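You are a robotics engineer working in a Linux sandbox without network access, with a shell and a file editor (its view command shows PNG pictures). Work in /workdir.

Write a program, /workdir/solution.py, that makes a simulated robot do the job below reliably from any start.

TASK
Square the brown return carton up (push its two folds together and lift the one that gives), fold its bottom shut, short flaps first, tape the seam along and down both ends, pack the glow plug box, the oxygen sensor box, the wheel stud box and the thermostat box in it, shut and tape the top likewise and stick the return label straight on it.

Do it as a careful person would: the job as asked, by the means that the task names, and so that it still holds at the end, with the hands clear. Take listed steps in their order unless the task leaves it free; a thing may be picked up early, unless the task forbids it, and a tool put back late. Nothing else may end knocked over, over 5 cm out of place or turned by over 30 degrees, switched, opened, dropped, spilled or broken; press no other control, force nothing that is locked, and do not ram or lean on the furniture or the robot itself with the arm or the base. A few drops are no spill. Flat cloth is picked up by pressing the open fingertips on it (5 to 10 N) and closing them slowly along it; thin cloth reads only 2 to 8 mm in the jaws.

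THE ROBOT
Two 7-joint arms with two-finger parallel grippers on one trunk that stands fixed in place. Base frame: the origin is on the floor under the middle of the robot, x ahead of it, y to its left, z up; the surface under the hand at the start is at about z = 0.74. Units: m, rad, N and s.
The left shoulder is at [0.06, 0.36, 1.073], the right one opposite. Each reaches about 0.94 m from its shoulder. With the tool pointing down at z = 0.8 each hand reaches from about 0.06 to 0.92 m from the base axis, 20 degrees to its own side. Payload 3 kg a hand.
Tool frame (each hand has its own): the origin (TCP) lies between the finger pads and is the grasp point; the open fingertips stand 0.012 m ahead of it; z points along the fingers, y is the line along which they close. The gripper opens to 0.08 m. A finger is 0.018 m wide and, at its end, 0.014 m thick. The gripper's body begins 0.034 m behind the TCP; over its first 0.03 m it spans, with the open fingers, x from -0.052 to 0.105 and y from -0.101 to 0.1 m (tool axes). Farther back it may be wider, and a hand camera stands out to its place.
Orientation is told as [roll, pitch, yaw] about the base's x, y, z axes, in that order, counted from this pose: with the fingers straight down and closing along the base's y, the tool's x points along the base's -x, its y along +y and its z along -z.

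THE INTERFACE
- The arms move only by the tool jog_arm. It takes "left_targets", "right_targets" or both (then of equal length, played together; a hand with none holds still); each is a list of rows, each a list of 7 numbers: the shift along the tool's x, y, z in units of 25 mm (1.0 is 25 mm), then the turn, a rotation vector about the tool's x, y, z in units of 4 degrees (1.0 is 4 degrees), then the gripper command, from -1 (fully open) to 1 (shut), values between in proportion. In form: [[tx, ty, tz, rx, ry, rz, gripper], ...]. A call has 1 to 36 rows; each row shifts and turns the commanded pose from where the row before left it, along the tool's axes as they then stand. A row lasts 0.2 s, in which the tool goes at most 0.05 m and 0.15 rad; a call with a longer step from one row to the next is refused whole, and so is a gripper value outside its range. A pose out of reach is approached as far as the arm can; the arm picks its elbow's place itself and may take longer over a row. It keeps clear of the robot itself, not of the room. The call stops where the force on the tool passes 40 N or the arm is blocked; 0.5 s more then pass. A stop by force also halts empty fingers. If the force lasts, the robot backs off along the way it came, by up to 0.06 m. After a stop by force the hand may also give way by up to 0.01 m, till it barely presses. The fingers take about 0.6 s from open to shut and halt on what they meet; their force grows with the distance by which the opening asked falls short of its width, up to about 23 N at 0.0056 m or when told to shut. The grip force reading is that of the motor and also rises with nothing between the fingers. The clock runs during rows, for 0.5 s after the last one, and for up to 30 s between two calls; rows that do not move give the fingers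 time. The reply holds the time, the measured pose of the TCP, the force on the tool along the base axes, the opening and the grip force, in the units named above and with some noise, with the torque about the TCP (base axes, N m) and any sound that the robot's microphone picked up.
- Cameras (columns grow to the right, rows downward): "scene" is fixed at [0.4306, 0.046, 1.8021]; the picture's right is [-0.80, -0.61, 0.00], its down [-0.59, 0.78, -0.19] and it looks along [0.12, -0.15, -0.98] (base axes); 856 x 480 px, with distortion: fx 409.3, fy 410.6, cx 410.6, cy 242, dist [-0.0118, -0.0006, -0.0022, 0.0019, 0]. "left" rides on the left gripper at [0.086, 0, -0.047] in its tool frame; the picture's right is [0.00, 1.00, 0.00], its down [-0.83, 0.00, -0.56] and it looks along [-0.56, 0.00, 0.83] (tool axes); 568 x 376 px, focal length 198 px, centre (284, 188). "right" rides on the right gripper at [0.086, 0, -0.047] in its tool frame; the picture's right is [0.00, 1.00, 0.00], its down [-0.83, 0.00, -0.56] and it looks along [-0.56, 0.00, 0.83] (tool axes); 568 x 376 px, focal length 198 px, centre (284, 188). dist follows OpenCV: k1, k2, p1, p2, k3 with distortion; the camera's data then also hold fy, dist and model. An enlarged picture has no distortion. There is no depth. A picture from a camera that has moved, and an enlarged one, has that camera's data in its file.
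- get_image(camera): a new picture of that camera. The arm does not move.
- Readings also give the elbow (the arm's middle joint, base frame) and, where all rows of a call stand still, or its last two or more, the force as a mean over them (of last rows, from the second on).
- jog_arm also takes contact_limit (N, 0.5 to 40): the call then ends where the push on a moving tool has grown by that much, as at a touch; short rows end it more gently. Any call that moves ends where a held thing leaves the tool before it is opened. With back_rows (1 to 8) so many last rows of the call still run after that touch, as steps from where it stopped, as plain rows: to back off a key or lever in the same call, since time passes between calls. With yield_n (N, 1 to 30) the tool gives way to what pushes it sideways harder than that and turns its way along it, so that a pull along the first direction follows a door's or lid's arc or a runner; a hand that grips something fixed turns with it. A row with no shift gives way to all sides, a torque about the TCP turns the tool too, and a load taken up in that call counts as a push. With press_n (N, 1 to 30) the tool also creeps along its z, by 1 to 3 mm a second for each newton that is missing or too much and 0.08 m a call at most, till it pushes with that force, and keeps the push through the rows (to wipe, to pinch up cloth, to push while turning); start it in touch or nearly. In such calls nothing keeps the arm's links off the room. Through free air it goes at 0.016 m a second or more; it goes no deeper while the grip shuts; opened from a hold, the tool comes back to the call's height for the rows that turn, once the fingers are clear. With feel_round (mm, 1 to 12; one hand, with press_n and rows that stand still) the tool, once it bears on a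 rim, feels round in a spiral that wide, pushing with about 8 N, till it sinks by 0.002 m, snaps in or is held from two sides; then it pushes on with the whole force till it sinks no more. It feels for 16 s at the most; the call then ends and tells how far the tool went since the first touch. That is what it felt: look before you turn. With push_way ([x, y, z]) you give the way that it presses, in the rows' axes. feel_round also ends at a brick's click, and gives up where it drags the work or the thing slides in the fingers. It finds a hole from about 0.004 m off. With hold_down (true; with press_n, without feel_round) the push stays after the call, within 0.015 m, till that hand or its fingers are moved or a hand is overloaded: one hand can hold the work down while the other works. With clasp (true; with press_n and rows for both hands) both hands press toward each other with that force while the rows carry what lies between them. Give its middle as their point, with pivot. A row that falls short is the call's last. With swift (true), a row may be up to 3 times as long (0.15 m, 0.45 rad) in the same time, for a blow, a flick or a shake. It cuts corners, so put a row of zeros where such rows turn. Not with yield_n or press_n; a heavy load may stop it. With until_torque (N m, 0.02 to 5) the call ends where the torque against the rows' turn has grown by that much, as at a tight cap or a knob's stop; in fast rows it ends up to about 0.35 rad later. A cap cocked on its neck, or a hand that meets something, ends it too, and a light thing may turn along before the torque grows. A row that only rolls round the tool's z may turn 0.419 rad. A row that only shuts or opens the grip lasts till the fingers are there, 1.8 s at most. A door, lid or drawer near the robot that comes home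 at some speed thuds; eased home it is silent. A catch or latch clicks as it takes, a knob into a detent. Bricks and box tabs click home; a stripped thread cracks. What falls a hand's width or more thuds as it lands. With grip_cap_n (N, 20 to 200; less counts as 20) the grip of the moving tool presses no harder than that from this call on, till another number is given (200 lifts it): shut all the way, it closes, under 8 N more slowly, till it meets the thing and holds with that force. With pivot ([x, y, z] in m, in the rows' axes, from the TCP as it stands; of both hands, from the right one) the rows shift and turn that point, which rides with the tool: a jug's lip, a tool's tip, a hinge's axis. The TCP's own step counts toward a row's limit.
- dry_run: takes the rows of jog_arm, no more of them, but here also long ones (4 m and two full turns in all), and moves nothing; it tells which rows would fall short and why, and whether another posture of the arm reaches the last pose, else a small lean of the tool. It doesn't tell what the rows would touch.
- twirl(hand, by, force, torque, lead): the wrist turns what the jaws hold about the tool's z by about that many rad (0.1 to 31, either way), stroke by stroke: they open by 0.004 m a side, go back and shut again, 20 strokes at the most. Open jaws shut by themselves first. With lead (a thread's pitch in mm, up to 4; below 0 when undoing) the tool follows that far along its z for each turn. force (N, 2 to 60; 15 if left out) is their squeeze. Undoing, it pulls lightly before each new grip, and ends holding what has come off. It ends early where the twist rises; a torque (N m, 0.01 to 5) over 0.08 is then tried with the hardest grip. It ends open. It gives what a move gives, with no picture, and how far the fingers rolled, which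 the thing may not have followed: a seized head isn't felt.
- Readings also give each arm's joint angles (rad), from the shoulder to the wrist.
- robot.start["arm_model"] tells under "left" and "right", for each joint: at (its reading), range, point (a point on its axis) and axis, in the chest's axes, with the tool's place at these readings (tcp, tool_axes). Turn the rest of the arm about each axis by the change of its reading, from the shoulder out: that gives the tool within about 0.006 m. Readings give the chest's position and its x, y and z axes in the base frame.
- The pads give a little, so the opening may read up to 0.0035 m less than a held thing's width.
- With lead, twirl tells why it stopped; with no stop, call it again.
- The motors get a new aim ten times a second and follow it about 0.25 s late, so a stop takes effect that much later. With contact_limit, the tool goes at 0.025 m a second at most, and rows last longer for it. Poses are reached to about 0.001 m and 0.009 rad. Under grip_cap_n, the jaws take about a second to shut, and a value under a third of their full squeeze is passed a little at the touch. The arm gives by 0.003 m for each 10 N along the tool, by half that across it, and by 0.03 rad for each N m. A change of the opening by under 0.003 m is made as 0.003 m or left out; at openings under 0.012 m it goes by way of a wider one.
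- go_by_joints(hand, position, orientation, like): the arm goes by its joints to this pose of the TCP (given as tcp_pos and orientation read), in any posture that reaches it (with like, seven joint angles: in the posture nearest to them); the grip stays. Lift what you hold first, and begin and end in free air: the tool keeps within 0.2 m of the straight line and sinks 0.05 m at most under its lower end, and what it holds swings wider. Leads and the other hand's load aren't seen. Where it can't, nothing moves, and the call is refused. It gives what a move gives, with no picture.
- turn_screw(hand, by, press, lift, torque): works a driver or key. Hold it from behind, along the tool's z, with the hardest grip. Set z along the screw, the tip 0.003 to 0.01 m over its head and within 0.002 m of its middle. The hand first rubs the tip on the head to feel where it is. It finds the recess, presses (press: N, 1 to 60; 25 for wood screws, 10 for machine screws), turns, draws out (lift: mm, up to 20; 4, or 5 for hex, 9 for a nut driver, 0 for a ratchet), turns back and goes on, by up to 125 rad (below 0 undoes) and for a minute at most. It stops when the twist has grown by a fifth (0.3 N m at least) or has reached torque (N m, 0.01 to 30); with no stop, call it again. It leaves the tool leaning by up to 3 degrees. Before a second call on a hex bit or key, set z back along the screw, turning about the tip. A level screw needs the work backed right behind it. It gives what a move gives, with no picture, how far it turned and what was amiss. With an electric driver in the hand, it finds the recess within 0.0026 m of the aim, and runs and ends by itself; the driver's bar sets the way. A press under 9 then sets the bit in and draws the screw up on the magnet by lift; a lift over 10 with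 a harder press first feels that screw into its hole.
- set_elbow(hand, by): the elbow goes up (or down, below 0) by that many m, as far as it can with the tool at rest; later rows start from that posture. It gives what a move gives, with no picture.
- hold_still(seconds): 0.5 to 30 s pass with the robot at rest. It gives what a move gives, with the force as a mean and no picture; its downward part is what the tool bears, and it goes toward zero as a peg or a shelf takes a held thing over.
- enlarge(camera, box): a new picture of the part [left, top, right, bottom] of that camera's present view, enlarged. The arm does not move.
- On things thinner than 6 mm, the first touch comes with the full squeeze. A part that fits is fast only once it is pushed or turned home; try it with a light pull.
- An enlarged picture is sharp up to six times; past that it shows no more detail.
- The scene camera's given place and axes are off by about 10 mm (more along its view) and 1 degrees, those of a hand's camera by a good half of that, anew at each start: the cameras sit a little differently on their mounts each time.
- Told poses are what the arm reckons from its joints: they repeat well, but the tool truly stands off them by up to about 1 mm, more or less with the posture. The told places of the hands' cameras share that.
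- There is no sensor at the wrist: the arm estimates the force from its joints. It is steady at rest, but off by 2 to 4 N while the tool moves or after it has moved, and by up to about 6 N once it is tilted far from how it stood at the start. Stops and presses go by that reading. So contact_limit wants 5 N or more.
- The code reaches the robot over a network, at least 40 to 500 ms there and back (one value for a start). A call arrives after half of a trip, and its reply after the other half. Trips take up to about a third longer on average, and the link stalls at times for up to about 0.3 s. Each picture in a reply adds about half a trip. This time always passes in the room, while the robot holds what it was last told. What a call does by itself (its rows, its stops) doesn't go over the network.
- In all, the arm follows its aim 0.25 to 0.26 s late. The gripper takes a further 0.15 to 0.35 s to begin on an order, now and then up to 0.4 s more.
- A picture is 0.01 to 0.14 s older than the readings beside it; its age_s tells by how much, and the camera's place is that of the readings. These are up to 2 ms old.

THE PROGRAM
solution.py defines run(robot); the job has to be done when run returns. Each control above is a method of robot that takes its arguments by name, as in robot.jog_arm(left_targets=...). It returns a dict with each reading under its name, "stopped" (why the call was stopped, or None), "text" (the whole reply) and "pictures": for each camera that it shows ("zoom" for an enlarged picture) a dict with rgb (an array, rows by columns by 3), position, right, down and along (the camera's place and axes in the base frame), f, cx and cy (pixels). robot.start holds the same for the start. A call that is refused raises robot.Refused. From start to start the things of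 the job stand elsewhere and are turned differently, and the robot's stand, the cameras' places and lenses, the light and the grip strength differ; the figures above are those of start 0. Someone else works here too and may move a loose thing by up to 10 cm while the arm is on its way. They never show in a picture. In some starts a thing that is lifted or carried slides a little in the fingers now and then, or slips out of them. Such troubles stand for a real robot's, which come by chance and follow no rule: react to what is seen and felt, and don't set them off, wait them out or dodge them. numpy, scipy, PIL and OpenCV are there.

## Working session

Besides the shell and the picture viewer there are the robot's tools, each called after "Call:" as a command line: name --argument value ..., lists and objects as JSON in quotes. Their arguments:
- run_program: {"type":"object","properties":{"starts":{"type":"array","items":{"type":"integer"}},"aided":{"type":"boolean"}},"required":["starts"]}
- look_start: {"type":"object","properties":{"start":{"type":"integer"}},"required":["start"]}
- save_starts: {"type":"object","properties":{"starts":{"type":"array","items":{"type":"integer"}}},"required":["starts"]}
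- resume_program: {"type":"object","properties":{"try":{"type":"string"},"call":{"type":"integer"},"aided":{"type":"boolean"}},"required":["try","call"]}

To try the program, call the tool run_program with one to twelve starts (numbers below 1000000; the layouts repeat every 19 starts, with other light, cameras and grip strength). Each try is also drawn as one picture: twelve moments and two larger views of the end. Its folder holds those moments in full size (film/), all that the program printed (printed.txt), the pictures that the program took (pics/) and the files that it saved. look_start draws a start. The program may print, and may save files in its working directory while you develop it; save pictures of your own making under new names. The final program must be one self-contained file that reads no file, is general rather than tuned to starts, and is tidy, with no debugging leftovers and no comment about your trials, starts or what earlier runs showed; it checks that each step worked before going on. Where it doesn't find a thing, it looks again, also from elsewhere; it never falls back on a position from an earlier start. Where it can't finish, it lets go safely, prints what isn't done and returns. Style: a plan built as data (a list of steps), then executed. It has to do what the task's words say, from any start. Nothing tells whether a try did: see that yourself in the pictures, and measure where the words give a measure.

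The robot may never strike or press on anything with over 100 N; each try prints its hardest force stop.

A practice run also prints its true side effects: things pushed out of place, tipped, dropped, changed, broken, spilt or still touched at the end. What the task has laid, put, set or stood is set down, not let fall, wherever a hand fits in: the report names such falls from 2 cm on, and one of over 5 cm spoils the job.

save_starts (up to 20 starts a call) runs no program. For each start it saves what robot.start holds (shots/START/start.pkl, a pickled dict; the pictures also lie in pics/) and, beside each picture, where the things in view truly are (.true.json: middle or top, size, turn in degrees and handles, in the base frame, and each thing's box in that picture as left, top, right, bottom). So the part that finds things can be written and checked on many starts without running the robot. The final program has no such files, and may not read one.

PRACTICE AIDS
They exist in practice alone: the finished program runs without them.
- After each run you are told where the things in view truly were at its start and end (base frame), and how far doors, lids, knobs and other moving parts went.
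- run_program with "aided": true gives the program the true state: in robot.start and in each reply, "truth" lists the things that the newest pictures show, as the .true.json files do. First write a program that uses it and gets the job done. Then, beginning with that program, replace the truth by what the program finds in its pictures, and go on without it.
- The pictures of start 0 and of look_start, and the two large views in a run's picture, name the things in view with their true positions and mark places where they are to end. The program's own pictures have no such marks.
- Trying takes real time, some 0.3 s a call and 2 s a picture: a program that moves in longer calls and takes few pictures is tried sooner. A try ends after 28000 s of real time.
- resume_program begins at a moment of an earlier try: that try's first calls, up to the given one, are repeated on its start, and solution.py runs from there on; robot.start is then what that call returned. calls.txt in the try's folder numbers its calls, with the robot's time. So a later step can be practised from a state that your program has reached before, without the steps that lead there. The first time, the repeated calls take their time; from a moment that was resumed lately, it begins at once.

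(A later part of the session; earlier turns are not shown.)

```bash
cd /workdir/src && cat b_2room.py b_3sight.py b_4finders.py c_1survey.py
```

```text
# ---------------------------------------------------------------- room for the hands

def lattice(xs, ys, zs):
    return np.stack(np.meshgrid(xs, ys, zs), -1).reshape(-1, 3)


PALM = np.vstack([lattice([-0.022, 0.022], np.linspace(-0.101, 0.101, 11), [-0.034, -0.06, -0.09]),
                  lattice([-0.056, -0.04], [-0.03, 0, 0.03], [-0.046, -0.085]),
                  lattice([0.045, 0.072, 0.09, 0.111], [-0.022, 0, 0.022], [-0.049, -0.086]),
                  lattice([-0.045, 0, 0.045], [-0.045, 0, 0.045], [-0.12, -0.16, -0.2])])


def hand_points(pose):
    """Points on the outside of a hand."""
    half = pose.gap / 2
    fingers = [lattice([-0.009, 0.009], [-half - thick, half + thick], [z]) for z, thick in ((TIP, 0.014), (-0.008, 0.018), (-0.025, 0.026))]
    return np.vstack([PALM] + fingers) @ pose.R.T + pose.p


class Block:
    """Something box-shaped that stands on the table, perhaps leaning along its x by so much for each metre of height."""

    def __init__(self, frame, size, lean=0.0):
        self.frame, self.size, self.lean = frame, np.array(size, float), lean

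    def distance(self, points):
        """How far the nearest of the points is from it; below 0 when one is inside."""
        local = self.frame.local(points)
        out = np.abs(local - local[:, 2:] * self.lean * EX) - self.size * [0.5, 0.5, 1]
        return (np.linalg.norm(np.maximum(out, 0), axis=1) + np.minimum(out.max(axis=1), 0)).min()

    def corners(self):
        return self.frame.place(lattice([-0.5, 0.5], [-0.5, 0.5], [0, 1]) * self.size)

    def outline(self):
        """Points round its foot."""
        points = lattice(np.linspace(-0.5, 0.5, 9), np.linspace(-0.5, 0.5, 9), [0])
        return self.frame.place(points[np.abs(points).max(axis=1) > 0.49] * self.size)

    def gap_to(self, other):
        return min(self.distance(other.outline()), other.distance(self.outline()))


def clearance(poses, blocks):
    """The least room that the hand has at any of the poses."""
    points = np.vstack([hand_points(pose) for pose in poses])
    return min((block.distance(points) for block in blocks), default=1.0)

# ---------------------------------------------------------------- cameras

class View:
    """A picture with its camera, whose told place and axes are corrected by a shift and a turn."""

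    def __init__(self, picture, correction):
        self.rgb = picture['rgb']
        told = np.column_stack([picture['right'], picture['down'], picture['along']])
        self.eye, self.R = picture['position'] + told @ correction[:3], told @ turn(correction[3:])
        self.focal = np.array([picture['f'], picture.get('fy', picture['f'])])
        self.centre = np.array([picture['cx'], picture['cy']]) - 0.5
        self.lens = picture.get('dist', np.zeros(5))
        self.size = np.array(self.rgb.shape[1::-1])

    def pixels(self, points):
        seen = (points - self.eye) @ self.R
        x, y = (np.clip(seen[..., k] / np.maximum(seen[..., 2], 1e-3), -1.6, 1.6) for k in (0, 1))
        (k1, k2, p1, p2, k3), r2 = self.lens, x * x + y * y
        swell = 1 + r2 * (k1 + r2 * (k2 + r2 * k3)) + 2 * (p1 * y + p2 * x)
        return np.stack([x * swell + p2 * r2, y * swell + p1 * r2], axis=-1) * self.focal + self.centre

    def shows(self, points):
        pixels = self.pixels(points)
        return ((pixels >= 0) & (pixels <= self.size - 1)).all(axis=-1)

    def sample(self, points):
        """The colours at a grid of points."""
        return cv2.remap(self.rgb, self.pixels(points).astype(np.float32), None, cv2.INTER_LINEAR).astype(np.float32)


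def grid(origin, along, across, reach, cell):
    """A square grid of points about the origin."""
    ticks = np.arange(-round(reach / cell), round(reach / cell) + 1) * cell
    return origin + ticks[:, None, None] * along + ticks[None, :, None] * across


PAD = [(0, 12), (8.3, 12), (8.3, -4.5), (0, -4.5)]
FINGER = [(8.3, 12), (13.2, 12), (13.2, -4.5), (21, -15), (14.5, -15), (7.5, -4.5), (8.3, -4.5)]


def find_fingers(view, pose, face, sides, off):
    """Looks for the black pads in their white fingers on one face of the hand: a point, its pixel and how well they match."""
    cell, half = 0.0004, 55
    pattern = np.zeros((2 * half + 1,) * 2, np.float32)
    for side in sides:
        for shape, shade in ((PAD, -1), (FINGER, 1)):
            cv2.fillPoly(pattern, [np.int32((np.array(shape) * [side, 1] * 0.001 / cell + half) * 16)], shade, shift=4)
    counted = np.where(pattern != 0, 1, 0.4 * cv2.dilate(np.abs(pattern), np.ones((13, 1)))).astype(np.float32)
    point = pose.p + pose.R @ [0.0075 * face, off, -0.001]
    points = grid(point, pose.R[:, 2], pose.R[:, 1], 0.04 if off else 0.08, cell)
    shades = np.log(view.sample(points).mean(axis=2) + 20)
    match = np.nan_to_num(cv2.matchTemplate(shades, pattern, cv2.TM_CCOEFF_NORMED, mask=counted), posinf=0)
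    match *= view.shows(points)[half:-half, half:-half]
    row, column = np.unravel_index(match.argmax(), match.shape)
    return point, view.pixels(points[row + half, column + half]), match.max()


def camera_correction(sightings, shift, tilt, noise):
    """The shift and turn of a camera that bring points onto the pixels where they were seen."""
    def misses(correction):
        views = [View(picture, correction) for picture, _, _ in sightings]
        off = [(view.pixels(point) - pixel) / view.focal * np.linalg.norm(point - view.eye) / noise for view, (_, point, pixel) in zip(views, sightings)]
        return np.r_[np.ravel(off), correction[:3] / shift, correction[3:] / (tilt * D)]
    rough = least_squares(misses, np.zeros(6), x_scale=0.01, loss='soft_l1', f_scale=3).x
    fit = least_squares(misses, rough, x_scale=0.01, loss='cauchy', f_scale=4)
    return fit.x, np.linalg.norm(fit.fun[:-6].reshape(-1, 2), axis=1) * noise


Colour = namedtuple('Colour', 'hue spread strength')
COLOURS = {'glow plug box': Colour(-140, 25, 0.3), 'oxygen sensor box': Colour(122, 23, 0.33), 'wheel stud box': Colour(-46, 16, 0.72),
           'thermostat box': Colour(-78, 10, 0.7), 'red': Colour(-7, 14, 0.65), 'board': Colour(-55, 17, 0.33)}


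def tints(rgb):
    """The logarithms of red and of blue over green."""
    shades = np.log(rgb + 4)
    return shades[..., ::2] - shades[..., 1:2]


class Map:
    """A view redrawn from above, as it falls on a level over the table; its colours count from the table's."""

    def __init__(self, view, middle, height, reach, cell):
        self.eye, self.cell = view.eye, cell
        self.points = grid(np.array([middle[0], middle[1], TABLE + height]), EX, EY, reach, cell)
        self.shown = view.shows(self.points)
        strip = lattice(np.linspace(0.55, 0.8, 26), np.linspace(-0.7, 0.3, 101), [TABLE])[None]
        table = view.sample(strip)[view.shows(strip)]
        table = table[np.linalg.norm(tints(table), axis=1) < 0.25]
        table = np.median(table, axis=0) if len(table) > 50 else np.full(3, np.median(view.rgb))
        rgb = cv2.GaussianBlur(view.sample(self.points), (0, 0), 0.7)
        self.tint, self.light = tints(rgb) - tints(table), rgb.mean(axis=2) / table.mean()
        self.strength = np.linalg.norm(self.tint, axis=2)

    def coloured(self, name):
        colour = COLOURS[name]
        hue = np.arctan2(self.tint[..., 1], self.tint[..., 0]) / D
        return (np.abs(wrap(hue - colour.hue)) < colour.spread) & (self.strength > colour.strength) & self.shown

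    def smoothed(self, mask, how, width):
        brush = cv2.getStructuringElement(cv2.MORPH_ELLIPSE, (2 * round(width / self.cell / 2) + 1,) * 2)
        return cv2.morphologyEx(np.uint8(mask), how, brush) > 0

    def patches(self, mask, least, convex=False):
        """The connected parts of a mask that have at least that area, with their holes filled, the largest first."""
        found = cv2.findContours(np.uint8(mask), cv2.RETR_EXTERNAL, cv2.CHAIN_APPROX_SIMPLE)[0]
        found = sorted((c for c in found if cv2.contourArea(c) * self.cell ** 2 > least), key=cv2.contourArea, reverse=True)
        return [cv2.fillPoly(np.zeros(mask.shape, np.uint8), [cv2.convexHull(c) if convex else c], 1) > 0 for c in found]

    def rectangle(self, patch):
        """The middle of the rectangle round a patch and the heading of its long side."""
        (x, y), (a, b), yaw = cv2.minAreaRect(np.float32(self.points[patch][:, :2]))
        return x, y, yaw + 90 * (b > a)

    def draw(self, parts):
        """The cells that convex parts, each given by its corners, would cover."""
        mask, corner = np.zeros(self.shown.shape, np.uint8), self.points[0, 0]
        for part in parts:
            spots = self.eye + (part - self.eye) * (corner[2] - self.eye[2]) / np.minimum(part[:, 2:] - self.eye[2], -0.01)
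            cv2.fillConvexPoly(mask, cv2.convexHull(np.int32((spots - corner)[:, 1::-1] / self.cell * 16)), 1, shift=4)
        return mask

    def fit(self, patch, shape, guess, steps):
        """The values that make a shape cover the patch best, and the share that both then have in common."""
        seen, shown = np.uint8(patch & self.shown), np.uint8(self.shown)

        def misfit(values):
            drawn = self.draw(shape(*values)) & shown
            return 1 - cv2.countNonZero(drawn & seen) / max(1, cv2.countNonZero(drawn | seen))

        values = np.array(guess, float)
        for scale in (1, 0.4, -0.2):
            simplex = np.vstack([values, values + np.diag(steps) * scale])
            values = minimize(misfit, values, method='Nelder-Mead', options=dict(initial_simplex=simplex, xatol=1, fatol=3e-5)).x
        return values, 1 - misfit(values)


# ---------------------------------------------------------------- finding the things

BLANK = lattice([-0.136, 0.136], [-0.29, 0.12], [0, 0.01])
LABEL = lattice([-0.057, 0.057], [-0.038, 0.038], [0])
FEEDER_HEIGHT = 0.075
HUB = np.array([0.0375, 0.0095, 0.054])
GUN_RED = [HUB + 0.037 * np.column_stack([cos(np.arange(0, 360, 15)), sin(np.arange(0, 360, 15)), np.zeros(24)]),
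           lattice([-0.151, -0.025], [-0.028, -0.006], [0.016, 0.039])]
WHOLE_TABLE = (0.65, -0.15), 0.75


def rigid(*parts):
    """The shape of parts that lie at some place and heading."""
    return lambda x, y, yaw: [Frame((x, y), yaw).place(part) for part in parts]


def best_of(findings, least):
    share, found = max(findings, key=lambda finding: finding[0], default=(0, None))
    return found if share > least else None


def spots_of(view, height, least, most, pick):
    """The middles of the patches of about the right area that pick marks anywhere on the table."""
    chart = Map(view, WHOLE_TABLE[0], height, WHOLE_TABLE[1], 0.0025)
    return [chart.points[patch].mean(axis=0) for patch in chart.patches(pick(chart), least) if patch.sum() * chart.cell ** 2 < most]


def paper(chart):
    return chart.smoothed((chart.light > 1.45) & (chart.strength < 0.3), cv2.MORPH_CLOSE, 0.005)


def box_colour(name):
    return lambda chart: chart.smoothed(chart.smoothed(chart.coloured(name), cv2.MORPH_OPEN, 0.002), cv2.MORPH_CLOSE, 0.016)


def find_box(view, name, near, floor=0.0, least=0.85):
    """The box near a spot, on whichever face it lies."""
    chart, findings = Map(view, near, floor + 0.04, 0.11, 0.0006), []
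    length, width, height = BOXES[name]
    patches = chart.patches(box_colour(name)(chart), 0.0009, convex=True)
    chart.shown &= ~chart.smoothed(paper(chart) | chart.coloured('red'), cv2.MORPH_DILATE, 0.003)
    for patch in patches:
        x, y, yaw = chart.rectangle(patch)
        for favour, size in ((0.06, (length, width, height)), (0, (length, height, width)), (0, (width, height, length))):
            shape = rigid(lattice([-0.5, 0.5], [-0.5, 0.5], [0, 1]) * size + UP * floor)
            for quarter in (0, 90) if size[0] < 0.07 else (0,):
                values, share = chart.fit(patch, shape, (x, y, yaw + quarter), (0.004, 0.004, 6))
                if view.shows(shape(*values)[0]).all():
                    findings.append((share + favour, Block(Frame(values, values[2]), size)))
    return best_of(findings, least)


def bare_board(chart):
    return chart.smoothed(chart.smoothed(chart.coloured('board') & (chart.strength < 0.7), cv2.MORPH_CLOSE, 0.012), cv2.MORPH_OPEN, 0.012)


def find_blank(view, near):
    """The flat carton near a spot, its origin in the middle of its left long wall."""
    chart, findings = Map(view, near, 0.01, 0.33, 0.001), []
    for patch in chart.patches(bare_board(chart), 0.05):
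        x, y, yaw = chart.rectangle(patch)
        guess = Frame((x, y), wrap(yaw - 90, 180)).shifted(0, -BLANK[:, 1].mean())
        values, share = chart.fit(patch, rigid(BLANK), (*guess.o[:2], guess.yaw), (0.008, 0.008, 3))
        findings.append((share, Frame(values, values[2])))
    return best_of(findings, 0.85)


def find_label(view, near, height=FEEDER_HEIGHT):
    """The label near a spot, its x along its length."""
    chart, findings = Map(view, near, height, 0.12, 0.0006), []
    for patch in chart.patches(paper(chart), 0.005):
        patch = chart.smoothed(patch, cv2.MORPH_OPEN, 0.012)
        if patch.any():
            values, share = chart.fit(patch, rigid(LABEL + UP * height), chart.rectangle(patch), (0.003, 0.003, 3))
            findings.append((share, Frame(values, wrap(values[2], 180))))
    return best_of(findings, 0.88)


def find_label_on_feeder(view, near):
    label = find_label(view, near)
    if label is None:
        return None
    chart = Map(view, label.at(0.072, 0), FEEDER_HEIGHT, 0.006, 0.002)
    return label if np.median(chart.light) < 0.8 and np.median(chart.strength) < 0.3 else None


def hub_spots(view):
    def hub(chart):
        return chart.smoothed(chart.smoothed(chart.coloured('red'), cv2.MORPH_CLOSE, 0.008), cv2.MORPH_OPEN, 0.056)
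    return spots_of(view, HUB[2], 0.002, 0.007, hub)


def find_gun(view, near):
    """The tape gun whose red hub is near a spot."""
    chart = Map(view, near, HUB[2], 0.22, 0.001)
    red, shape = chart.smoothed(chart.coloured('red'), cv2.MORPH_CLOSE, 0.004), rigid(*GUN_RED)
    guesses = [(*Frame(near, yaw).at(*-HUB)[:2], yaw) for yaw in range(-180, 180, 5)]
    guess = max(guesses, key=lambda values: (chart.draw(shape(*values)) & red).sum())
    red &= chart.smoothed(chart.draw(shape(*guess)), cv2.MORPH_DILATE, 0.03)
    values, share = chart.fit(red, shape, guess, (0.004, 0.004, 3))
    gun = Frame(values, values[2])
    return gun if share > 0.75 and view.shows(np.array([gun.at(*HUB), gun.at(-0.09, -0.017, 0.04)])).all() else None


def find_poster(view):
    """The large sheet that leans back at the far side of the table."""
    chart = Map(view, WHOLE_TABLE[0], 0, WHOLE_TABLE[1], 0.0025)
    ahead = (chart.points[..., 0] > 0.6) & (np.abs(chart.points[..., 1] + 0.25) < 0.5)
    for patch in chart.patches(chart.smoothed(paper(chart), cv2.MORPH_OPEN, 0.005) & ahead, 0.015)[:1]:
        points = chart.points[patch]
        left, right = (points[np.argmin(points @ [1, -0.6 * side, 0])] for side in SIDE.values())
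        foot = Frame((left + right) / 2, np.arctan2(right[0] - left[0], left[1] - right[1]) / D)
        return Block(foot.shifted(0.1, 0), (0.2, np.linalg.norm(left - right), 0.28), lean=0.38)


def find_table(view):
    """How near the table's top comes and how far to the left it goes."""
    chart = Map(view, WHOLE_TABLE[0], 0, WHOLE_TABLE[1], 0.005)
    x, y = chart.points[:, 0, 0], chart.points[0, :, 1]
    warm = np.clip(chart.tint @ [1, -1] - 0.09, -0.09, 0.09) * (chart.shown & (chart.strength < 0.3) & (chart.light < 1.5)) + 0.001
    front = x[np.argmax(np.cumsum(warm[:, np.abs(y + 0.15) < 0.4].sum(axis=1))[x < 0.7])]
    left = y[np.argmin(np.cumsum(warm[(x > front) & (x < front + 0.3)].sum(axis=0)))]
    return front, left


def lying_shape(ahead):
    """The carton on its side, open toward the robot, its top face shifted to the left by skew."""
    def shape(x, y, yaw, skew):
        corners = lattice([-MIDDLE_TO_FLAP_END, ahead], [-LENGTH, LENGTH], [0, 2 * WIDTH])
        return [Frame((x, y), yaw).place(corners + (corners[:, 2:] / WIDTH - 1) * skew * EY)]
    return shape, ()


def standing_shape(end, *flaps):
    """The standing carton with its left, right, near and far flap at about these angles, its far wall shifted to the left by skew."""
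    rim, play = RIM[end], np.where(np.array(flaps) < 20, 30, 10)

    def shape(x, y, yaw, skew, *angles):
        parts = [lattice([-WIDTH, WIDTH], [-LENGTH, LENGTH], [0, rim])]
        for out, angle in zip((EY, -EY, -EX, EX), np.clip(angles, flaps - play, flaps + play)):
            hinge = (out + np.outer([-1, 1], np.cross(UP, out))) * [WIDTH - 0.006, LENGTH - 0.006, 0] + out * 0.005 + UP * (rim - 0.002)
            parts.append(np.vstack([hinge, hinge + FLAP * (UP * cos(angle) - out * sin(angle))]))
        return [Frame((x, y), yaw).place(part + part[:, :1] / WIDTH * skew * EY) for part in parts]
    return shape, flaps


STATES = {'tube': lying_shape(MIDDLE_TO_FLAP_END), 'bottom open': standing_shape('bottom', 0, 0, 0, 0),
          'bottom half shut': standing_shape('bottom', 90, 90, 0, 0), 'bottom folded': standing_shape('bottom', 90, 90, 50, 50),
          'bottom taped': standing_shape('bottom', 90, 90, 90, 90), 'on its side': lying_shape(MIDDLE_TO_SHUT),
          'top open': standing_shape('top', 0, 0, 0, 0), 'top wide open': standing_shape('top', -45, -45, -53, -41),
          'top half shut': standing_shape('top', 60, 60, -53, -41), 'top folded': standing_shape('top', 90, 90, 50, 50),
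          'top taped': standing_shape('top', 90, 90, 90, 90)}


def find_carton(view, near, shape, flaps, others):
    """The carton in some shape near a frame: its frame, how well the shape fits, its skew and the angles of its flaps."""
    chart = Map(view, near.o, 0.15, 0.36, 0.0015)
    board = chart.smoothed(chart.smoothed(chart.coloured('board'), cv2.MORPH_CLOSE, 0.006), cv2.MORPH_OPEN, 0.003)
    chart.shown &= ~chart.smoothed(chart.draw([block.corners() for block in others]), cv2.MORPH_DILATE, 0.008)
    for patch in chart.patches(board & chart.shown, 0.025)[:1]:
        drawn = chart.draw(shape(*near.o[:2], near.yaw, 0, *flaps)) > 0
        x, y, _ = near.o + chart.points[patch].mean(axis=0) - chart.points[drawn].mean(axis=0)
        values, share = chart.fit(patch, shape, (x, y, near.yaw, 0, *flaps), (0.006, 0.006, 4, 0.004) + (8,) * len(flaps))
        return Frame(values, values[2]), share, values[3], values[4:]
    return near, 0.0, 0.0, flaps


# ---------------------------------------------------------------- looking round

LOOKOUTS = {'left': ((0.55, 0.3), (0.7, 0.1), (0.45, 0.0), (0.6, -0.2)), 'right': ((0.6, -0.55), (0.6, -0.3), (0.65, -0.7), (0.6, 0.0))}


class Job:
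    """The robot and what is known about the things so far."""

    def __init__(self, robot):
        self.robot, self.arms = robot, Arms(robot)
        self.corrections = {camera: np.zeros(6) for camera in ('scene', *SIDE)}
        self.overview = self.front = self.left_end = self.poster = self.label = self.gun = None
        self.blank = self.blank_goal = self.station = self.lying_place = self.carton = None
        self.state = 'flat'
        self.boxes, self.packed, self.taken_from = {}, {}, {}

    def fixtures(self):
        """What has to stay where it is."""
        blocks = [Block(self.label.shifted(0.026, 0), (0.12, 0.118, FEEDER_HEIGHT)), Block(self.label, (0.114, 0.076, FEEDER_HEIGHT))]
        blocks += [Block(self.gun.shifted(x, y), size) for x, y, size in GUN_PARTS]
        return blocks + [self.poster] * bool(self.poster)

    def things(self, *but):
        return self.fixtures() + [box for name, box in self.boxes.items() if name not in but]


def park(job, *hands):
    away = [hand for hand in hands or SIDE if np.linalg.norm(job.arms.aim[hand].p - PARK[hand].p) > 0.01]
    if away:
        job.arms.travel(0.36, **{hand: PARK[hand] for hand in away})


def look(job, camera):
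    return View(job.robot.get_image(camera=camera)['pictures'][camera], job.corrections[camera])


def enlarged(job, spot, reach):
    """An enlarged picture of the scene about a spot, or the plain one if the spot is out of view."""
    view = job.overview
    if not view.shows(spot):
        return job.robot.get_image(camera='scene')['pictures']['scene']
    middle, half = view.pixels(spot), view.focal * reach / ((spot - view.eye) @ view.R[:, 2])
    box = np.clip([middle - half, middle + half], 0, view.size)
    return job.robot.enlarge(camera='scene', box=[int(v) for v in box.ravel()])['pictures']['zoom']


def close_up(job, spot, reach):
    return View(enlarged(job, spot, reach), job.corrections['scene'])


def calibrate(job):
    """Shows the fingers to the cameras, to learn how those sit on their mounts."""
    arms, sightings = job.arms, {camera: [] for camera in job.corrections}

    def sight(camera, picture, hand, *which):
        point, pixel, match = find_fingers(View(picture, np.zeros(6)), arms.pose(hand), *which)
        if match > 0.6:
            sightings[camera].append((picture, point, pixel))

    def sight_own_fingers():
        for hand in SIDE:
            picture = job.robot.get_image(camera=hand)['pictures'][hand]
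            for side in (1, -1):
                sight(hand, picture, hand, 1, (side,), side * arms.gap(hand) / 2)

    job.overview = look(job, 'scene')
    sight_own_fingers()
    for spots in SHOWINGS:
        arms.travel(0.26, **{hand: showing_pose(hand, job.overview.eye, *spot) for hand, spot in spots.items()})
        for hand in SIDE:
            sight('scene', enlarged(job, arms.pose(hand).p, 0.085), hand, -1, (1, -1), 0)
    arms.straighten(*SIDE)
    sight_own_fingers()
    park(job)
    sight_own_fingers()
    for camera, seen in sightings.items():
        if len(seen) >= 4:
            job.corrections[camera], misses = camera_correction(seen, *((0.01, 1, 0.0006) if camera == 'scene' else (0.006, 0.5, 0.0003)))
            log(camera, 'misses', np.round(misses * 1000, 1))
        if len(seen) < 4 or np.median(misses) > 0.003:
            raise Trouble(f'the {camera} camera does not make out the fingers')


def locate(job, name, hand, last, spots, find, reach):
    """Looks for a thing, first nearest to where it last was, and with the hand's camera if the scene does not show it."""
    park(job)
    for lookout in (None, *LOOKOUTS[hand]):
        if lookout:
            job.arms.travel(0.34, **{hand: Pose([*lookout, TABLE + 0.34], upright(0, 20), OPEN)})
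        view = look(job, hand if lookout else 'scene')
        for spot in sorted(spots(view), key=lambda spot: np.linalg.norm(spot[:2] - (last.o[:2] if last else LOOKOUTS[hand][0]))):
            found = find(view if lookout else close_up(job, spot, reach), spot)
            if found:
                check(job, name, found, lookout)
                return found
    raise Trouble(f'the {name} is nowhere to be seen')


def locate_box(job, name):
    last = job.boxes[name].frame if name in job.boxes else None
    job.boxes[name] = locate(job, name, 'left', last, lambda view: spots_of(view, 0.04, 0.0007, 0.009, box_colour(name)),
                             lambda view, spot: find_box(view, name, spot), 0.1)


def locate_label(job):
    job.label = locate(job, 'return label', 'left', job.label, lambda view: spots_of(view, FEEDER_HEIGHT, 0.005, 0.012, paper),
                       find_label_on_feeder, 0.12)


def locate_gun(job):
    job.gun = locate(job, 'tape gun', 'right', job.gun, hub_spots, find_gun, 0.22)


def locate_blank(job):
    job.blank = locate(job, 'flat carton', 'right', job.blank, lambda view: spots_of(view, 0.01, 0.05, 0.2, bare_board), find_blank, 0.3)


def survey(job):
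    park(job)
    job.overview = look(job, 'scene')
    (job.front, job.left_end), job.poster = find_table(job.overview), find_poster(job.overview)
    locate_blank(job)
    locate_label(job)
    for name in BOXES:
        locate_box(job, name)
    locate_gun(job)


def agree(one, other, period=360):
    return np.linalg.norm(one.o - other.o) < 0.008 and abs(wrap(one.yaw - other.yaw, period)) < 7


def notice_changes(job):
    """Looks anew for whatever is no longer where it was."""
    park(job)
    view = look(job, 'scene')
    for name, box in job.boxes.items():
        seen = find_box(view, name, box.frame.o, least=0.7)
        if view.shows(box.corners()).all() and not (seen and agree(seen.frame, box.frame, 90)):
            log('changed', name)
            locate_box(job, name)
    for seen in filter(None, [find_gun(view, spot) for spot in hub_spots(view)]):
        if not agree(seen, job.gun):
            log('changed gun')
            job.gun = seen


def see_carton(job, state):
    """Finds the carton, which should be in that state now."""
    if state == 'flat':
        return locate_blank(job)
    park(job)
    for lookout in (False, True):
        if lookout:
            job.arms.travel(0.42, right=job.carton.pose([0.03, 0, 0.45], upright(0, 25), OPEN))
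        view = look(job, 'right') if lookout else close_up(job, job.carton.at(0, 0, 0.12), 0.33)
        carton, share, skew, angles = find_carton(view, job.carton, *STATES[state], job.things())
        check_carton(job, state, carton, share, skew, angles)
        if share > 0.9 and abs(skew) < 0.014:
            job.carton, job.state = carton, state
            return
    raise Trouble('the carton does not have the shape that it should')
```

```bash
cd /workdir/src && cat c_2layout.py c_3carton.py
```

```text
# ---------------------------------------------------------------- where to work

ORIGIN = Frame((0, 0), 0)
STATION_X, STATION_Y = (0.485, 0.645), (-0.25, -0.15)


def sheet(x0, x1, y0, y1, z):
    return lattice(np.linspace(x0, x1, 12), np.linspace(y0, y1, 16), [z])


def low_points(poses, *more):
    """The points of the hands at these poses about the origin, and more, that are low enough to meet something."""
    points = np.vstack([ORIGIN.local(hand_points(pose)) for pose in poses] + list(more))
    return points[(points[:, 2] < 0.11) | (points[:, 0] > 0.15)]


def squaring_sweep():
    poses = [pose for stage in ((2, -0.008), (30,), (60,), (95,)) for pose in squaring_poses(ORIGIN, *stage)]
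    poses += [rolled_pose(ORIGIN.shifted(0, -SHIFT - 0.01), WIDTH, 0, pinch_pose(0.05, back)) for back in (0, 0.07)]
    return low_points(poses, sheet(-0.14, 0.14, -0.315, 0.135, 0))


def station_sweep():
    rim, poses = RIM['top'], []
    for hand in SIDE:
        poses += [rolled_pose(ORIGIN, MIDDLE_TO_FLAP_END, 0, clasp_pose(hand, off)) for off in (0, 0.02)]
        poses += [splay_pose(ORIGIN, hand, kind, -SPLAY[kind][hand]) for kind in SPLAY]
        poses += [folding_pose(ORIGIN, hand, kind, rim, angle) for kind in SPLAY for angle in (-60, -30, 0, 30)]
    poses += [gun_pose(ORIGIN, LENGTH + y, rim + z, 70) for y, z in ((0.006, -0.045), (0.03, -0.045), (0.07, 0))]
    gun = sheet(-0.03, 0.03, LENGTH, LENGTH + 0.2, rim - 0.06)
    return low_points(poses, gun, sheet(-0.1, 0.1, -0.135, 0.135, 0), sheet(-0.175, 0.175, -0.21, 0.21, rim - 0.015))


def laying_sweep():
    poses = [rolled_pose(ORIGIN, WIDTH + off, 90, clasp_pose(hand, off)) for hand in SIDE for off in (0, 0.012)]
    poses += [rolled_pose(ORIGIN, WIDTH, 0, pinch_pose(0.05, back)) for back in (0, 0.07)]
    return low_points(poses, sheet(-0.14, 0.06, -0.135, 0.135, 0))


def room_for(points, blocks):
    return min(block.distance(points) for block in blocks)


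def in_the_way(job, points):
    return [name for name, box in job.boxes.items() if box.distance(points) < 0.014]


def sliding_sweep(blank, goal):
    return np.vstack([blank.toward(goal, share).place(sheet(-0.136, 0.136, -0.29, 0.12, 0)) for share in (0.25, 0.5, 0.75)])


def rolling_sweep(goal, station):
    tube = goal.shifted(0, -SHIFT - 0.01)
    return np.vstack([tube.toward(station.shifted(-0.1, 0), share).place(sheet(-0.14, 0.14, -0.13, 0.13, 0)) for share in (0.3, 0.6)])


def choose_station(job):
    """The spot for the standing carton: in reach of both arms, well on the table and clear of the fixtures."""
    sweep, fixtures = station_sweep(), job.fixtures()

    def merit(station):
        points = station.place(sweep)
        far = np.linalg.norm((station.o - SHOULDER['left'])[:2])
        return (min(room_for(points, fixtures), 0.025) - 2 * max(0, far - 0.775) - 2 * max(0, job.front + 0.125 - station.o[0])
                - 0.06 * np.linalg.norm(station.o[:2] - [0.58, -0.2]) - 0.001 * len(in_the_way(job, points)))

    spots = lattice(np.linspace(*STATION_X, 17), np.linspace(*STATION_Y, 9), [0])
    return max((Frame(spot, np.interp(spot[0], [0.48, 0.55], [4, 8])) for spot in spots), key=merit)


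def choose_lying_place(job):
    """The spot near the station where the carton rests halfway through being turned over."""
    sweep, fixtures = laying_sweep(), job.fixtures()

    def merit(place):
        return (min(room_for(place.place(sweep), fixtures), 0.022) - max(0, job.front + 0.1 - place.o[0]) - 0.2 * max(0, 0.54 - place.o[0])
                - 0.05 * np.linalg.norm(job.station.local(place.o) - [0.03, 0, 0]) - 0.0002 * abs(place.yaw - job.station.yaw))

    offsets = lattice(np.linspace(-0.03, 0.06, 7), np.linspace(-0.04, 0.04, 5), [-5, 0, 5, 10])
    return max((job.station.shifted(*offset) for offset in offsets), key=merit)


def choose_blank_goal(job):
    """The spot near the station where there is room to square the carton up."""
    sweep, fixtures = squaring_sweep(), job.fixtures()

    def merit(goal):
        points = np.vstack([goal.place(sweep), rolling_sweep(goal, job.station)])
        room = min(room_for(points, fixtures), room_for(sliding_sweep(job.blank, goal), fixtures) + 0.015, 0.022)
        reach = reach_room('left', squaring_poses(goal, 95)[0])
        off = job.station.local(goal.o)[:2] - [0.01, 0.09]
        return (room - max(0, 0.02 - reach) - max(0, job.front + 0.11 - goal.at(0, -0.1)[0]) - 0.3 * max(0, 0.54 - goal.o[0])
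                - 0.05 * np.linalg.norm(off) - 0.0002 * abs(goal.yaw - job.station.yaw) - 0.002 * len(in_the_way(job, points)))

    offsets = lattice(np.linspace(-0.09, 0.09, 10), np.linspace(0.0, 0.16, 9), [-10, -5, 0, 5, 10])
    return max((job.station.shifted(*offset) for offset in offsets), key=merit)


def lay_out_work(job):
    job.station = choose_station(job)
    job.blank_goal, job.lying_place = choose_blank_goal(job), choose_lying_place(job)
    log('station', np.round(job.station.o[:2], 3), 'goal', np.round(job.station.local(job.blank_goal.o)[:2], 2), round(job.blank_goal.yaw), 'lying', np.round(job.station.local(job.lying_place.o)[:2], 2), round(job.lying_place.yaw))


def whole_sweep(job):
    """All the room that the work on the carton still needs."""
    sweeps = [job.station.place(station_sweep()), job.lying_place.place(laying_sweep())]
    if job.state in ('flat', 'tube'):
        sweeps += [job.blank_goal.place(squaring_sweep()), sliding_sweep(job.blank, job.blank_goal), rolling_sweep(job.blank_goal, job.station)]
    return np.vstack(sweeps)


def open_carton(frame):
    return [Block(frame, (2 * WIDTH, 0.38, 0.17)), Block(frame, (0.32, 2 * LENGTH, 0.17))]


def grasp_merit(grasp, others):
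    if wrist_room('left', grasp) < 15 or reach_room('left', grasp) < 0.01:
        return -1.0
    return min(clearance([grasp, grasp.raised(0.02)], others), 0.012) + 1e-5 * wrist_room('left', grasp)


def best_grasp(box, others, *styles):
    """The grasp of a box that leaves the most room to the others, and that room."""
    grasps = [grasp for style in styles for grasp in box_grasps(box, *style)]
    merits = [grasp_merit(grasp, others) for grasp in grasps]
    return grasps[int(np.argmax(merits))], max(merits)


def free_spot(job, name, grasp, sweep):
    """A place near a box where it is out of the way and can be taken up again, and the hand's pose there."""
    box, others = job.boxes[name], job.things(name)
    spots = lattice(np.arange(max(job.front + 0.065, 0.33), 0.9, 0.02), np.arange(-0.1, job.left_end - 0.055, 0.02), [0, 45, -45, 90, -90])
    for x, y, yaw in sorted(spots, key=lambda spot: np.linalg.norm(spot[:2] - box.frame.o[:2]) + 0.0005 * abs(spot[2])):
        there = Block(Frame((x, y), box.frame.yaw + yaw), box.size)
        if x > job.front + 0.42 or min(there.gap_to(other) for other in others) < 0.035 or there.distance(sweep) < 0.028:
            continue
        pose = there.frame.pose(box.frame.local(grasp.p), box.frame.R.T @ grasp.R, grasp.gap)
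        if grasp_merit(pose, others) > 0.008 and best_grasp(there, others + open_carton(job.station), BERTHS[name][:2])[1] > 0.008:
            return there, pose
    raise Trouble(f'there is no free place for the {name}')


def next_to_move(job, sweep):
    """The box to move next, if any is in the way or stands too close to be taken for packing."""
    names = list(job.boxes)
    cramped = [name for k, name in enumerate(names)
               if best_grasp(job.boxes[name], job.things(*names[:k + 1]) + open_carton(job.station), BERTHS[name][:2])[1] < 0.005]
    wanted = in_the_way(job, sweep) + cramped
    if not wanted:
        return None
    room = {name: best_grasp(box, job.things(name), *ANY_GRASP)[1] for name, box in job.boxes.items()}
    name = max(wanted, key=lambda name: (min(room[name], 0.005), job.boxes[name].frame.o[1]))
    if room[name] < 0.003:
        neighbours = [other for other in names if other != name and room[other] > 0.003 and job.boxes[other].gap_to(job.boxes[name]) < 0.06]
        return min(neighbours, key=lambda other: job.boxes[other].gap_to(job.boxes[name]), default=name)
    return name


# ---------------------------------------------------------------- shaping the carton

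def both(make, values):
    return {hand: [make(hand, v) for v in values] for hand in SIDE}


def lift_hands(job, by, *hands):
    job.arms.move(**{hand: job.arms.aim[hand].raised(by) for hand in hands or SIDE})


def bear_down(job, force, most, *hands):
    """Lowers the hands till each presses with about that force; gives how far each went."""
    arms, sunk = job.arms, dict.fromkeys(hands, 0.0)
    free = {hand: arms.force(hand)[2] for hand in hands}
    while True:
        missing = {hand: force - arms.force(hand)[2] + free[hand] for hand in hands}
        steps = {hand: min(0.003, lack / 3500) for hand, lack in missing.items() if lack > 2}
        if not steps:
            return sunk
        sunk = {hand: sunk[hand] + steps.get(hand, 0) for hand in hands}
        if max(sunk.values()) > most:
            raise Trouble('there is nothing firm under the fingers')
        arms.move(**{hand: arms.aim[hand].raised(-step) for hand, step in steps.items()})


def slide_blank(job):
    """Presses both hands on the flat carton and draws it to where it is to be squared up."""
    arms, goal = job.arms, job.blank_goal
    for _ in range(3):
        blank = job.blank
        if np.linalg.norm(blank.o - goal.o) < 0.01 and abs(blank.yaw - goal.yaw) < 2.5:
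            return
        lean = next((lean for lean in (0, 10, 20) if reach_room('left', sliding_pose(blank, 'left', 0, lean)) > 0.02), 30)
        arms.travel(0.18, **{hand: sliding_pose(blank, hand, 0.04, lean) for hand in SIDE})
        arms.move(**{hand: sliding_pose(blank, hand, 0.018, lean) for hand in SIDE}, step=0.008)
        sunk = bear_down(job, 12, 0.02, *SIDE)
        say(job, f'press {np.round(list(sunk.values()), 3)}')
        arms.move(**both(lambda hand, k: sliding_pose(blank.toward(goal, k), hand, 0.018 - sunk[hand], lean), (0.25, 0.5, 0.75, 1)),
                  step=0.012, swing=0.04)
        lift_hands(job, 0.06)
        locate_blank(job)
    raise Trouble('the flat carton does not follow the hands')


def square_up(job):
    """Pushes the two folds together, lifts the right one, and bends the tube past square so that it stays open."""
    slide_blank(job)
    arms, blank = job.arms, job.blank
    job.carton = blank.shifted(0, -SHIFT - 0.01)
    left, right = squaring_poses(blank, 2, -0.008)
    arms.travel(0.16, left=left.raised(0.04), right=right.raised(0.04))
    arms.move(left, right.at_height(0.014), step=0.01, contact_limit=10)
    for stages, step in ((PUSHING, 0.004), (LIFTING, 0.01)):
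        arms.move(*map(list, zip(*(squaring_poses(blank, *stage) for stage in stages))), step=step)
    for press in (-0.03, -0.008, -0.004, -0.001, 0.002, 0.005):
        arms.move(right=hook_pose(blank, 95, press), step=0.004)
        if arms.force('right')[2] > 8:
            break
    say(job, f'hook{press}')
    away = arms.aim['left'].moved(blank.R @ [0, 0.05, 0.07])
    arms.move(left=[away, away.moved(blank.R @ [0, 0.17, 0.13])], step=0.025)
    arms.move(right=[hook_pose(blank, angle, press) for angle in (105, 115, 125, 132)], step=0.012)
    say(job, 'over', ['right'])
    arms.wait(6)
    arms.move(right=[hook_pose(blank, angle, press - 0.003) for angle in (125, 115, 105, 95)] + [hook_pose(blank, 85, -0.012)], step=0.015)
    arms.move(right=arms.aim['right'].moved(blank.R @ [0, -0.06, 0.03]))


def quarter_roll(job, grips, below, ahead, goal, drawn_by):
    """Rolls the held carton a quarter turn over its far edge, which is drawn to its place by that angle."""
    edges = job.carton.shifted(ahead, 0), goal.shifted(-below, 0)

    def at(hand, angle, lift):
        frame = edges[0].toward(edges[1], min(1, angle / drawn_by)).shifted(below * sin(angle) - ahead * cos(angle), 0)
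        return rolled_pose(frame, below * cos(angle) + ahead * sin(angle) + lift, angle, grips[hand])

    job.arms.move(**{hand: [at(hand, angle, 0.004) for angle in range(0, 91, 10)] for hand in grips}, step=0.012, swing=0.07)
    job.carton = goal
    job.arms.move(**{hand: at(hand, 90, -0.001) for hand in grips}, step=0.003)
    say(job, 'down', list(grips))


def stand_up(job, ahead):
    """Takes the lying carton by a near short flap and stands it on the station with that end up."""
    arms = job.arms

    def at(gap, back):
        return rolled_pose(job.carton, WIDTH, 0, pinch_pose(gap, back))

    arms.travel(0.27, left=Pose(at(0.05, 0.08).at_height(0.25).p, job.carton.R @ upright(180, 35), 0.05))
    arms.move(left=[at(0.05, 0.07).raised(0.04), at(0.05, 0.035)])
    arms.move(left=at(0.05, 0.0), step=0.012)
    arms.move(left=at(0.0, 0.0), grip_cap_n=FIRM)
    say(job, 'pinch', ['left'])
    if not 0.0015 < arms.gap('left') < 0.007:
        raise Trouble('the flap is not between the fingers')
    quarter_roll(job, {'left': pinch_pose(0.0)}, WIDTH, ahead, job.station, 50)
    for back in (0.0, 0.06):
        arms.move(left=rolled_pose(job.carton, ahead, 90, pinch_pose(0.04, back)), step=0.02)
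    arms.straighten('left')


def lay_down(job):
    """Clasps the end walls of the standing carton and lays it down with its open end toward the robot."""
    arms = job.arms

    def at(hand, off, lift=0.0):
        return rolled_pose(job.carton, MIDDLE_TO_FLAP_END + lift, 0, clasp_pose(hand, off))

    arms.straighten(*SIDE)
    arms.travel(0.26, **{hand: at(hand, 0.04, 0.06) for hand in SIDE})
    arms.move(**both(at, (0.02,)))
    arms.move(**both(at, (0.002, -0.005)), step=0.005)
    say(job, 'clasp')
    if (arms.force('left') - arms.force('right')) @ job.carton.R[:, 1] < 6:
        raise Trouble('the carton is not between the hands')
    quarter_roll(job, {hand: clasp_pose(hand, -0.005) for hand in SIDE}, MIDDLE_TO_FLAP_END, WIDTH, job.lying_place, 90)
    arms.move(**both(lambda hand, off: rolled_pose(job.carton, WIDTH, 90, clasp_pose(hand, off)), (0.003, 0.012)), step=0.005)
    arms.move(**{hand: rolled_pose(job.carton, WIDTH + 0.06, 90, clasp_pose(hand, 0.05)) for hand in SIDE})
    arms.straighten(*SIDE)


def true_up(job, end):
    """Turns the standing carton back onto the station, if need be, by closing in on both end walls."""
    arms, (ahead, aside, _) = job.arms, job.station.local(job.carton.o)
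    if abs(job.carton.yaw - job.station.yaw) < 3 and abs(aside) < 0.012:
        return
    goal = job.station.shifted(ahead, 0)

    def at(frame, off, z=RIM[end] - 0.025):
        return {hand: seam_pose(frame, z, side * (LENGTH + 0.008 + off), 25 * side) for hand, side in SIDE.items()}

    arms.travel(RIM[end] + 0.12, **at(job.carton, 0.025, RIM[end] + 0.03))
    arms.move(**at(job.carton, 0.012), step=0.02)
    for off in (0.005, 0.0, 0.015):
        arms.move(**at(goal, off), step=0.005, swing=0.04)
    leave_flaps(job, at(goal, 0.015))
    job.carton = goal
    see_carton(job, job.state)


def leave_flaps(job, poses):
    job.arms.move(**{hand: pose.moved(job.carton.R @ [0, 0.035 * SIDE[hand], 0.09]) for hand, pose in poses.items()})


def fold_short_flaps(job, end, start, depth, seconds):
    """Bends both short flaps in, so far and so long that they spring back only a little."""
    arms, rim = job.arms, RIM[end]

    def at(hand, angle):
        return folding_pose(job.carton, hand, 'short', rim, angle)

    arms.travel(rim + 0.14, **{hand: at(hand, start).raised(0.06) for hand in SIDE})
    arms.move(**both(at, (start,)), step=0.025)
    arms.move(**both(at, np.linspace(start, depth, 13)), step=0.01)
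    say(job, 'short')
    arms.wait(seconds)
    arms.move(**both(at, (depth - 15, 90, 70, 50)), step=0.01)
    leave_flaps(job, {hand: at(hand, 50) for hand in SIDE})


def fold_long_bottom_flaps(job):
    true_up(job, 'bottom')
    arms, rim = job.arms, RIM['bottom']

    def at(hand, angle):
        return folding_pose(job.carton, hand, 'long', rim, angle)

    arms.travel(rim + 0.15, **{hand: at(hand, -25).raised(0.06) for hand in SIDE})
    arms.move(**both(at, (-25,)), step=0.025)
    arms.move(**both(at, (-10, 5, 20, 40, 60, 75, 90)), step=0.01)
    say(job, 'long')
    arms.wait(8)
    arms.move(**both(at, (70, 45, 35)), step=0.012)
    leave_flaps(job, {hand: at(hand, 35) for hand in SIDE})


def fold_long_top_flaps(job):
    """The left hand keeps the short flaps down till the far long flap lies on them, then it folds the near one."""
    true_up(job, 'top')
    arms, carton, rim = job.arms, job.carton, RIM['top']

    def at(hand, *angles):
        return [folding_pose(carton, hand, 'long', rim, angle, {'left': 0.0, 'right': 0.04}[hand]) for angle in angles]

    arms.travel(0.25, left=keeper_pose(carton, 0.24), right=at('right', -54)[0].moved(carton.R @ [0, -0.1, 0.1]))
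    arms.move(left=keeper_pose(carton, 0.17), step=0.02)
    arms.move(left=keeper_pose(carton, rim - 0.004), step=0.008)
    arms.move(right=[at('right', -54)[0].raised(0.05)] + at('right', -54), step=0.02)
    arms.move(right=at('right', *range(-40, 81, 10)), step=0.01)
    say(job, 'far80')
    arms.move(left=[keeper_pose(carton, 0.19), keeper_pose(carton, 0.25).moved(carton.R @ [-0.03, 0.08, 0])], step=0.02)
    arms.move(right=at('right', 90) + [at('right', 90)[0].raised(-0.01)], step=0.006)
    arms.travel(0.22, left=at('left', -64)[0].raised(0.07))
    arms.move(left=at('left', -64), step=0.02)
    arms.move(left=at('left', *range(-50, 101, 10)), step=0.01)
    say(job, 'near')
    arms.wait(6)
    arms.move(**{hand: at(hand, 70, 45, 25) for hand in SIDE}, step=0.012)
    leave_flaps(job, {hand: at(hand, 25)[0] for hand in SIDE})


def splay_flaps(job):
    """Bends the top flaps outward, to give the hand room for packing."""
    arms = job.arms
    for kind, far in SPLAY.items():
        def at(hand, angle):
            return splay_pose(job.carton, hand, kind, max(angle, -far[hand]))

        arms.travel(0.25, **{hand: at(hand, 15).raised(0.06) for hand in SIDE})
        arms.move(**both(at, (15,)), step=0.02)
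        arms.move(**both(at, (0, -15, -30, -45, -60, -78, -100)), step=0.01)
        say(job, 'splay')
        arms.wait(2)
        arms.move(**both(at, (-55, -35, -20)), step=0.012)
        leave_flaps(job, {hand: at(hand, -20) for hand in SIDE})
```

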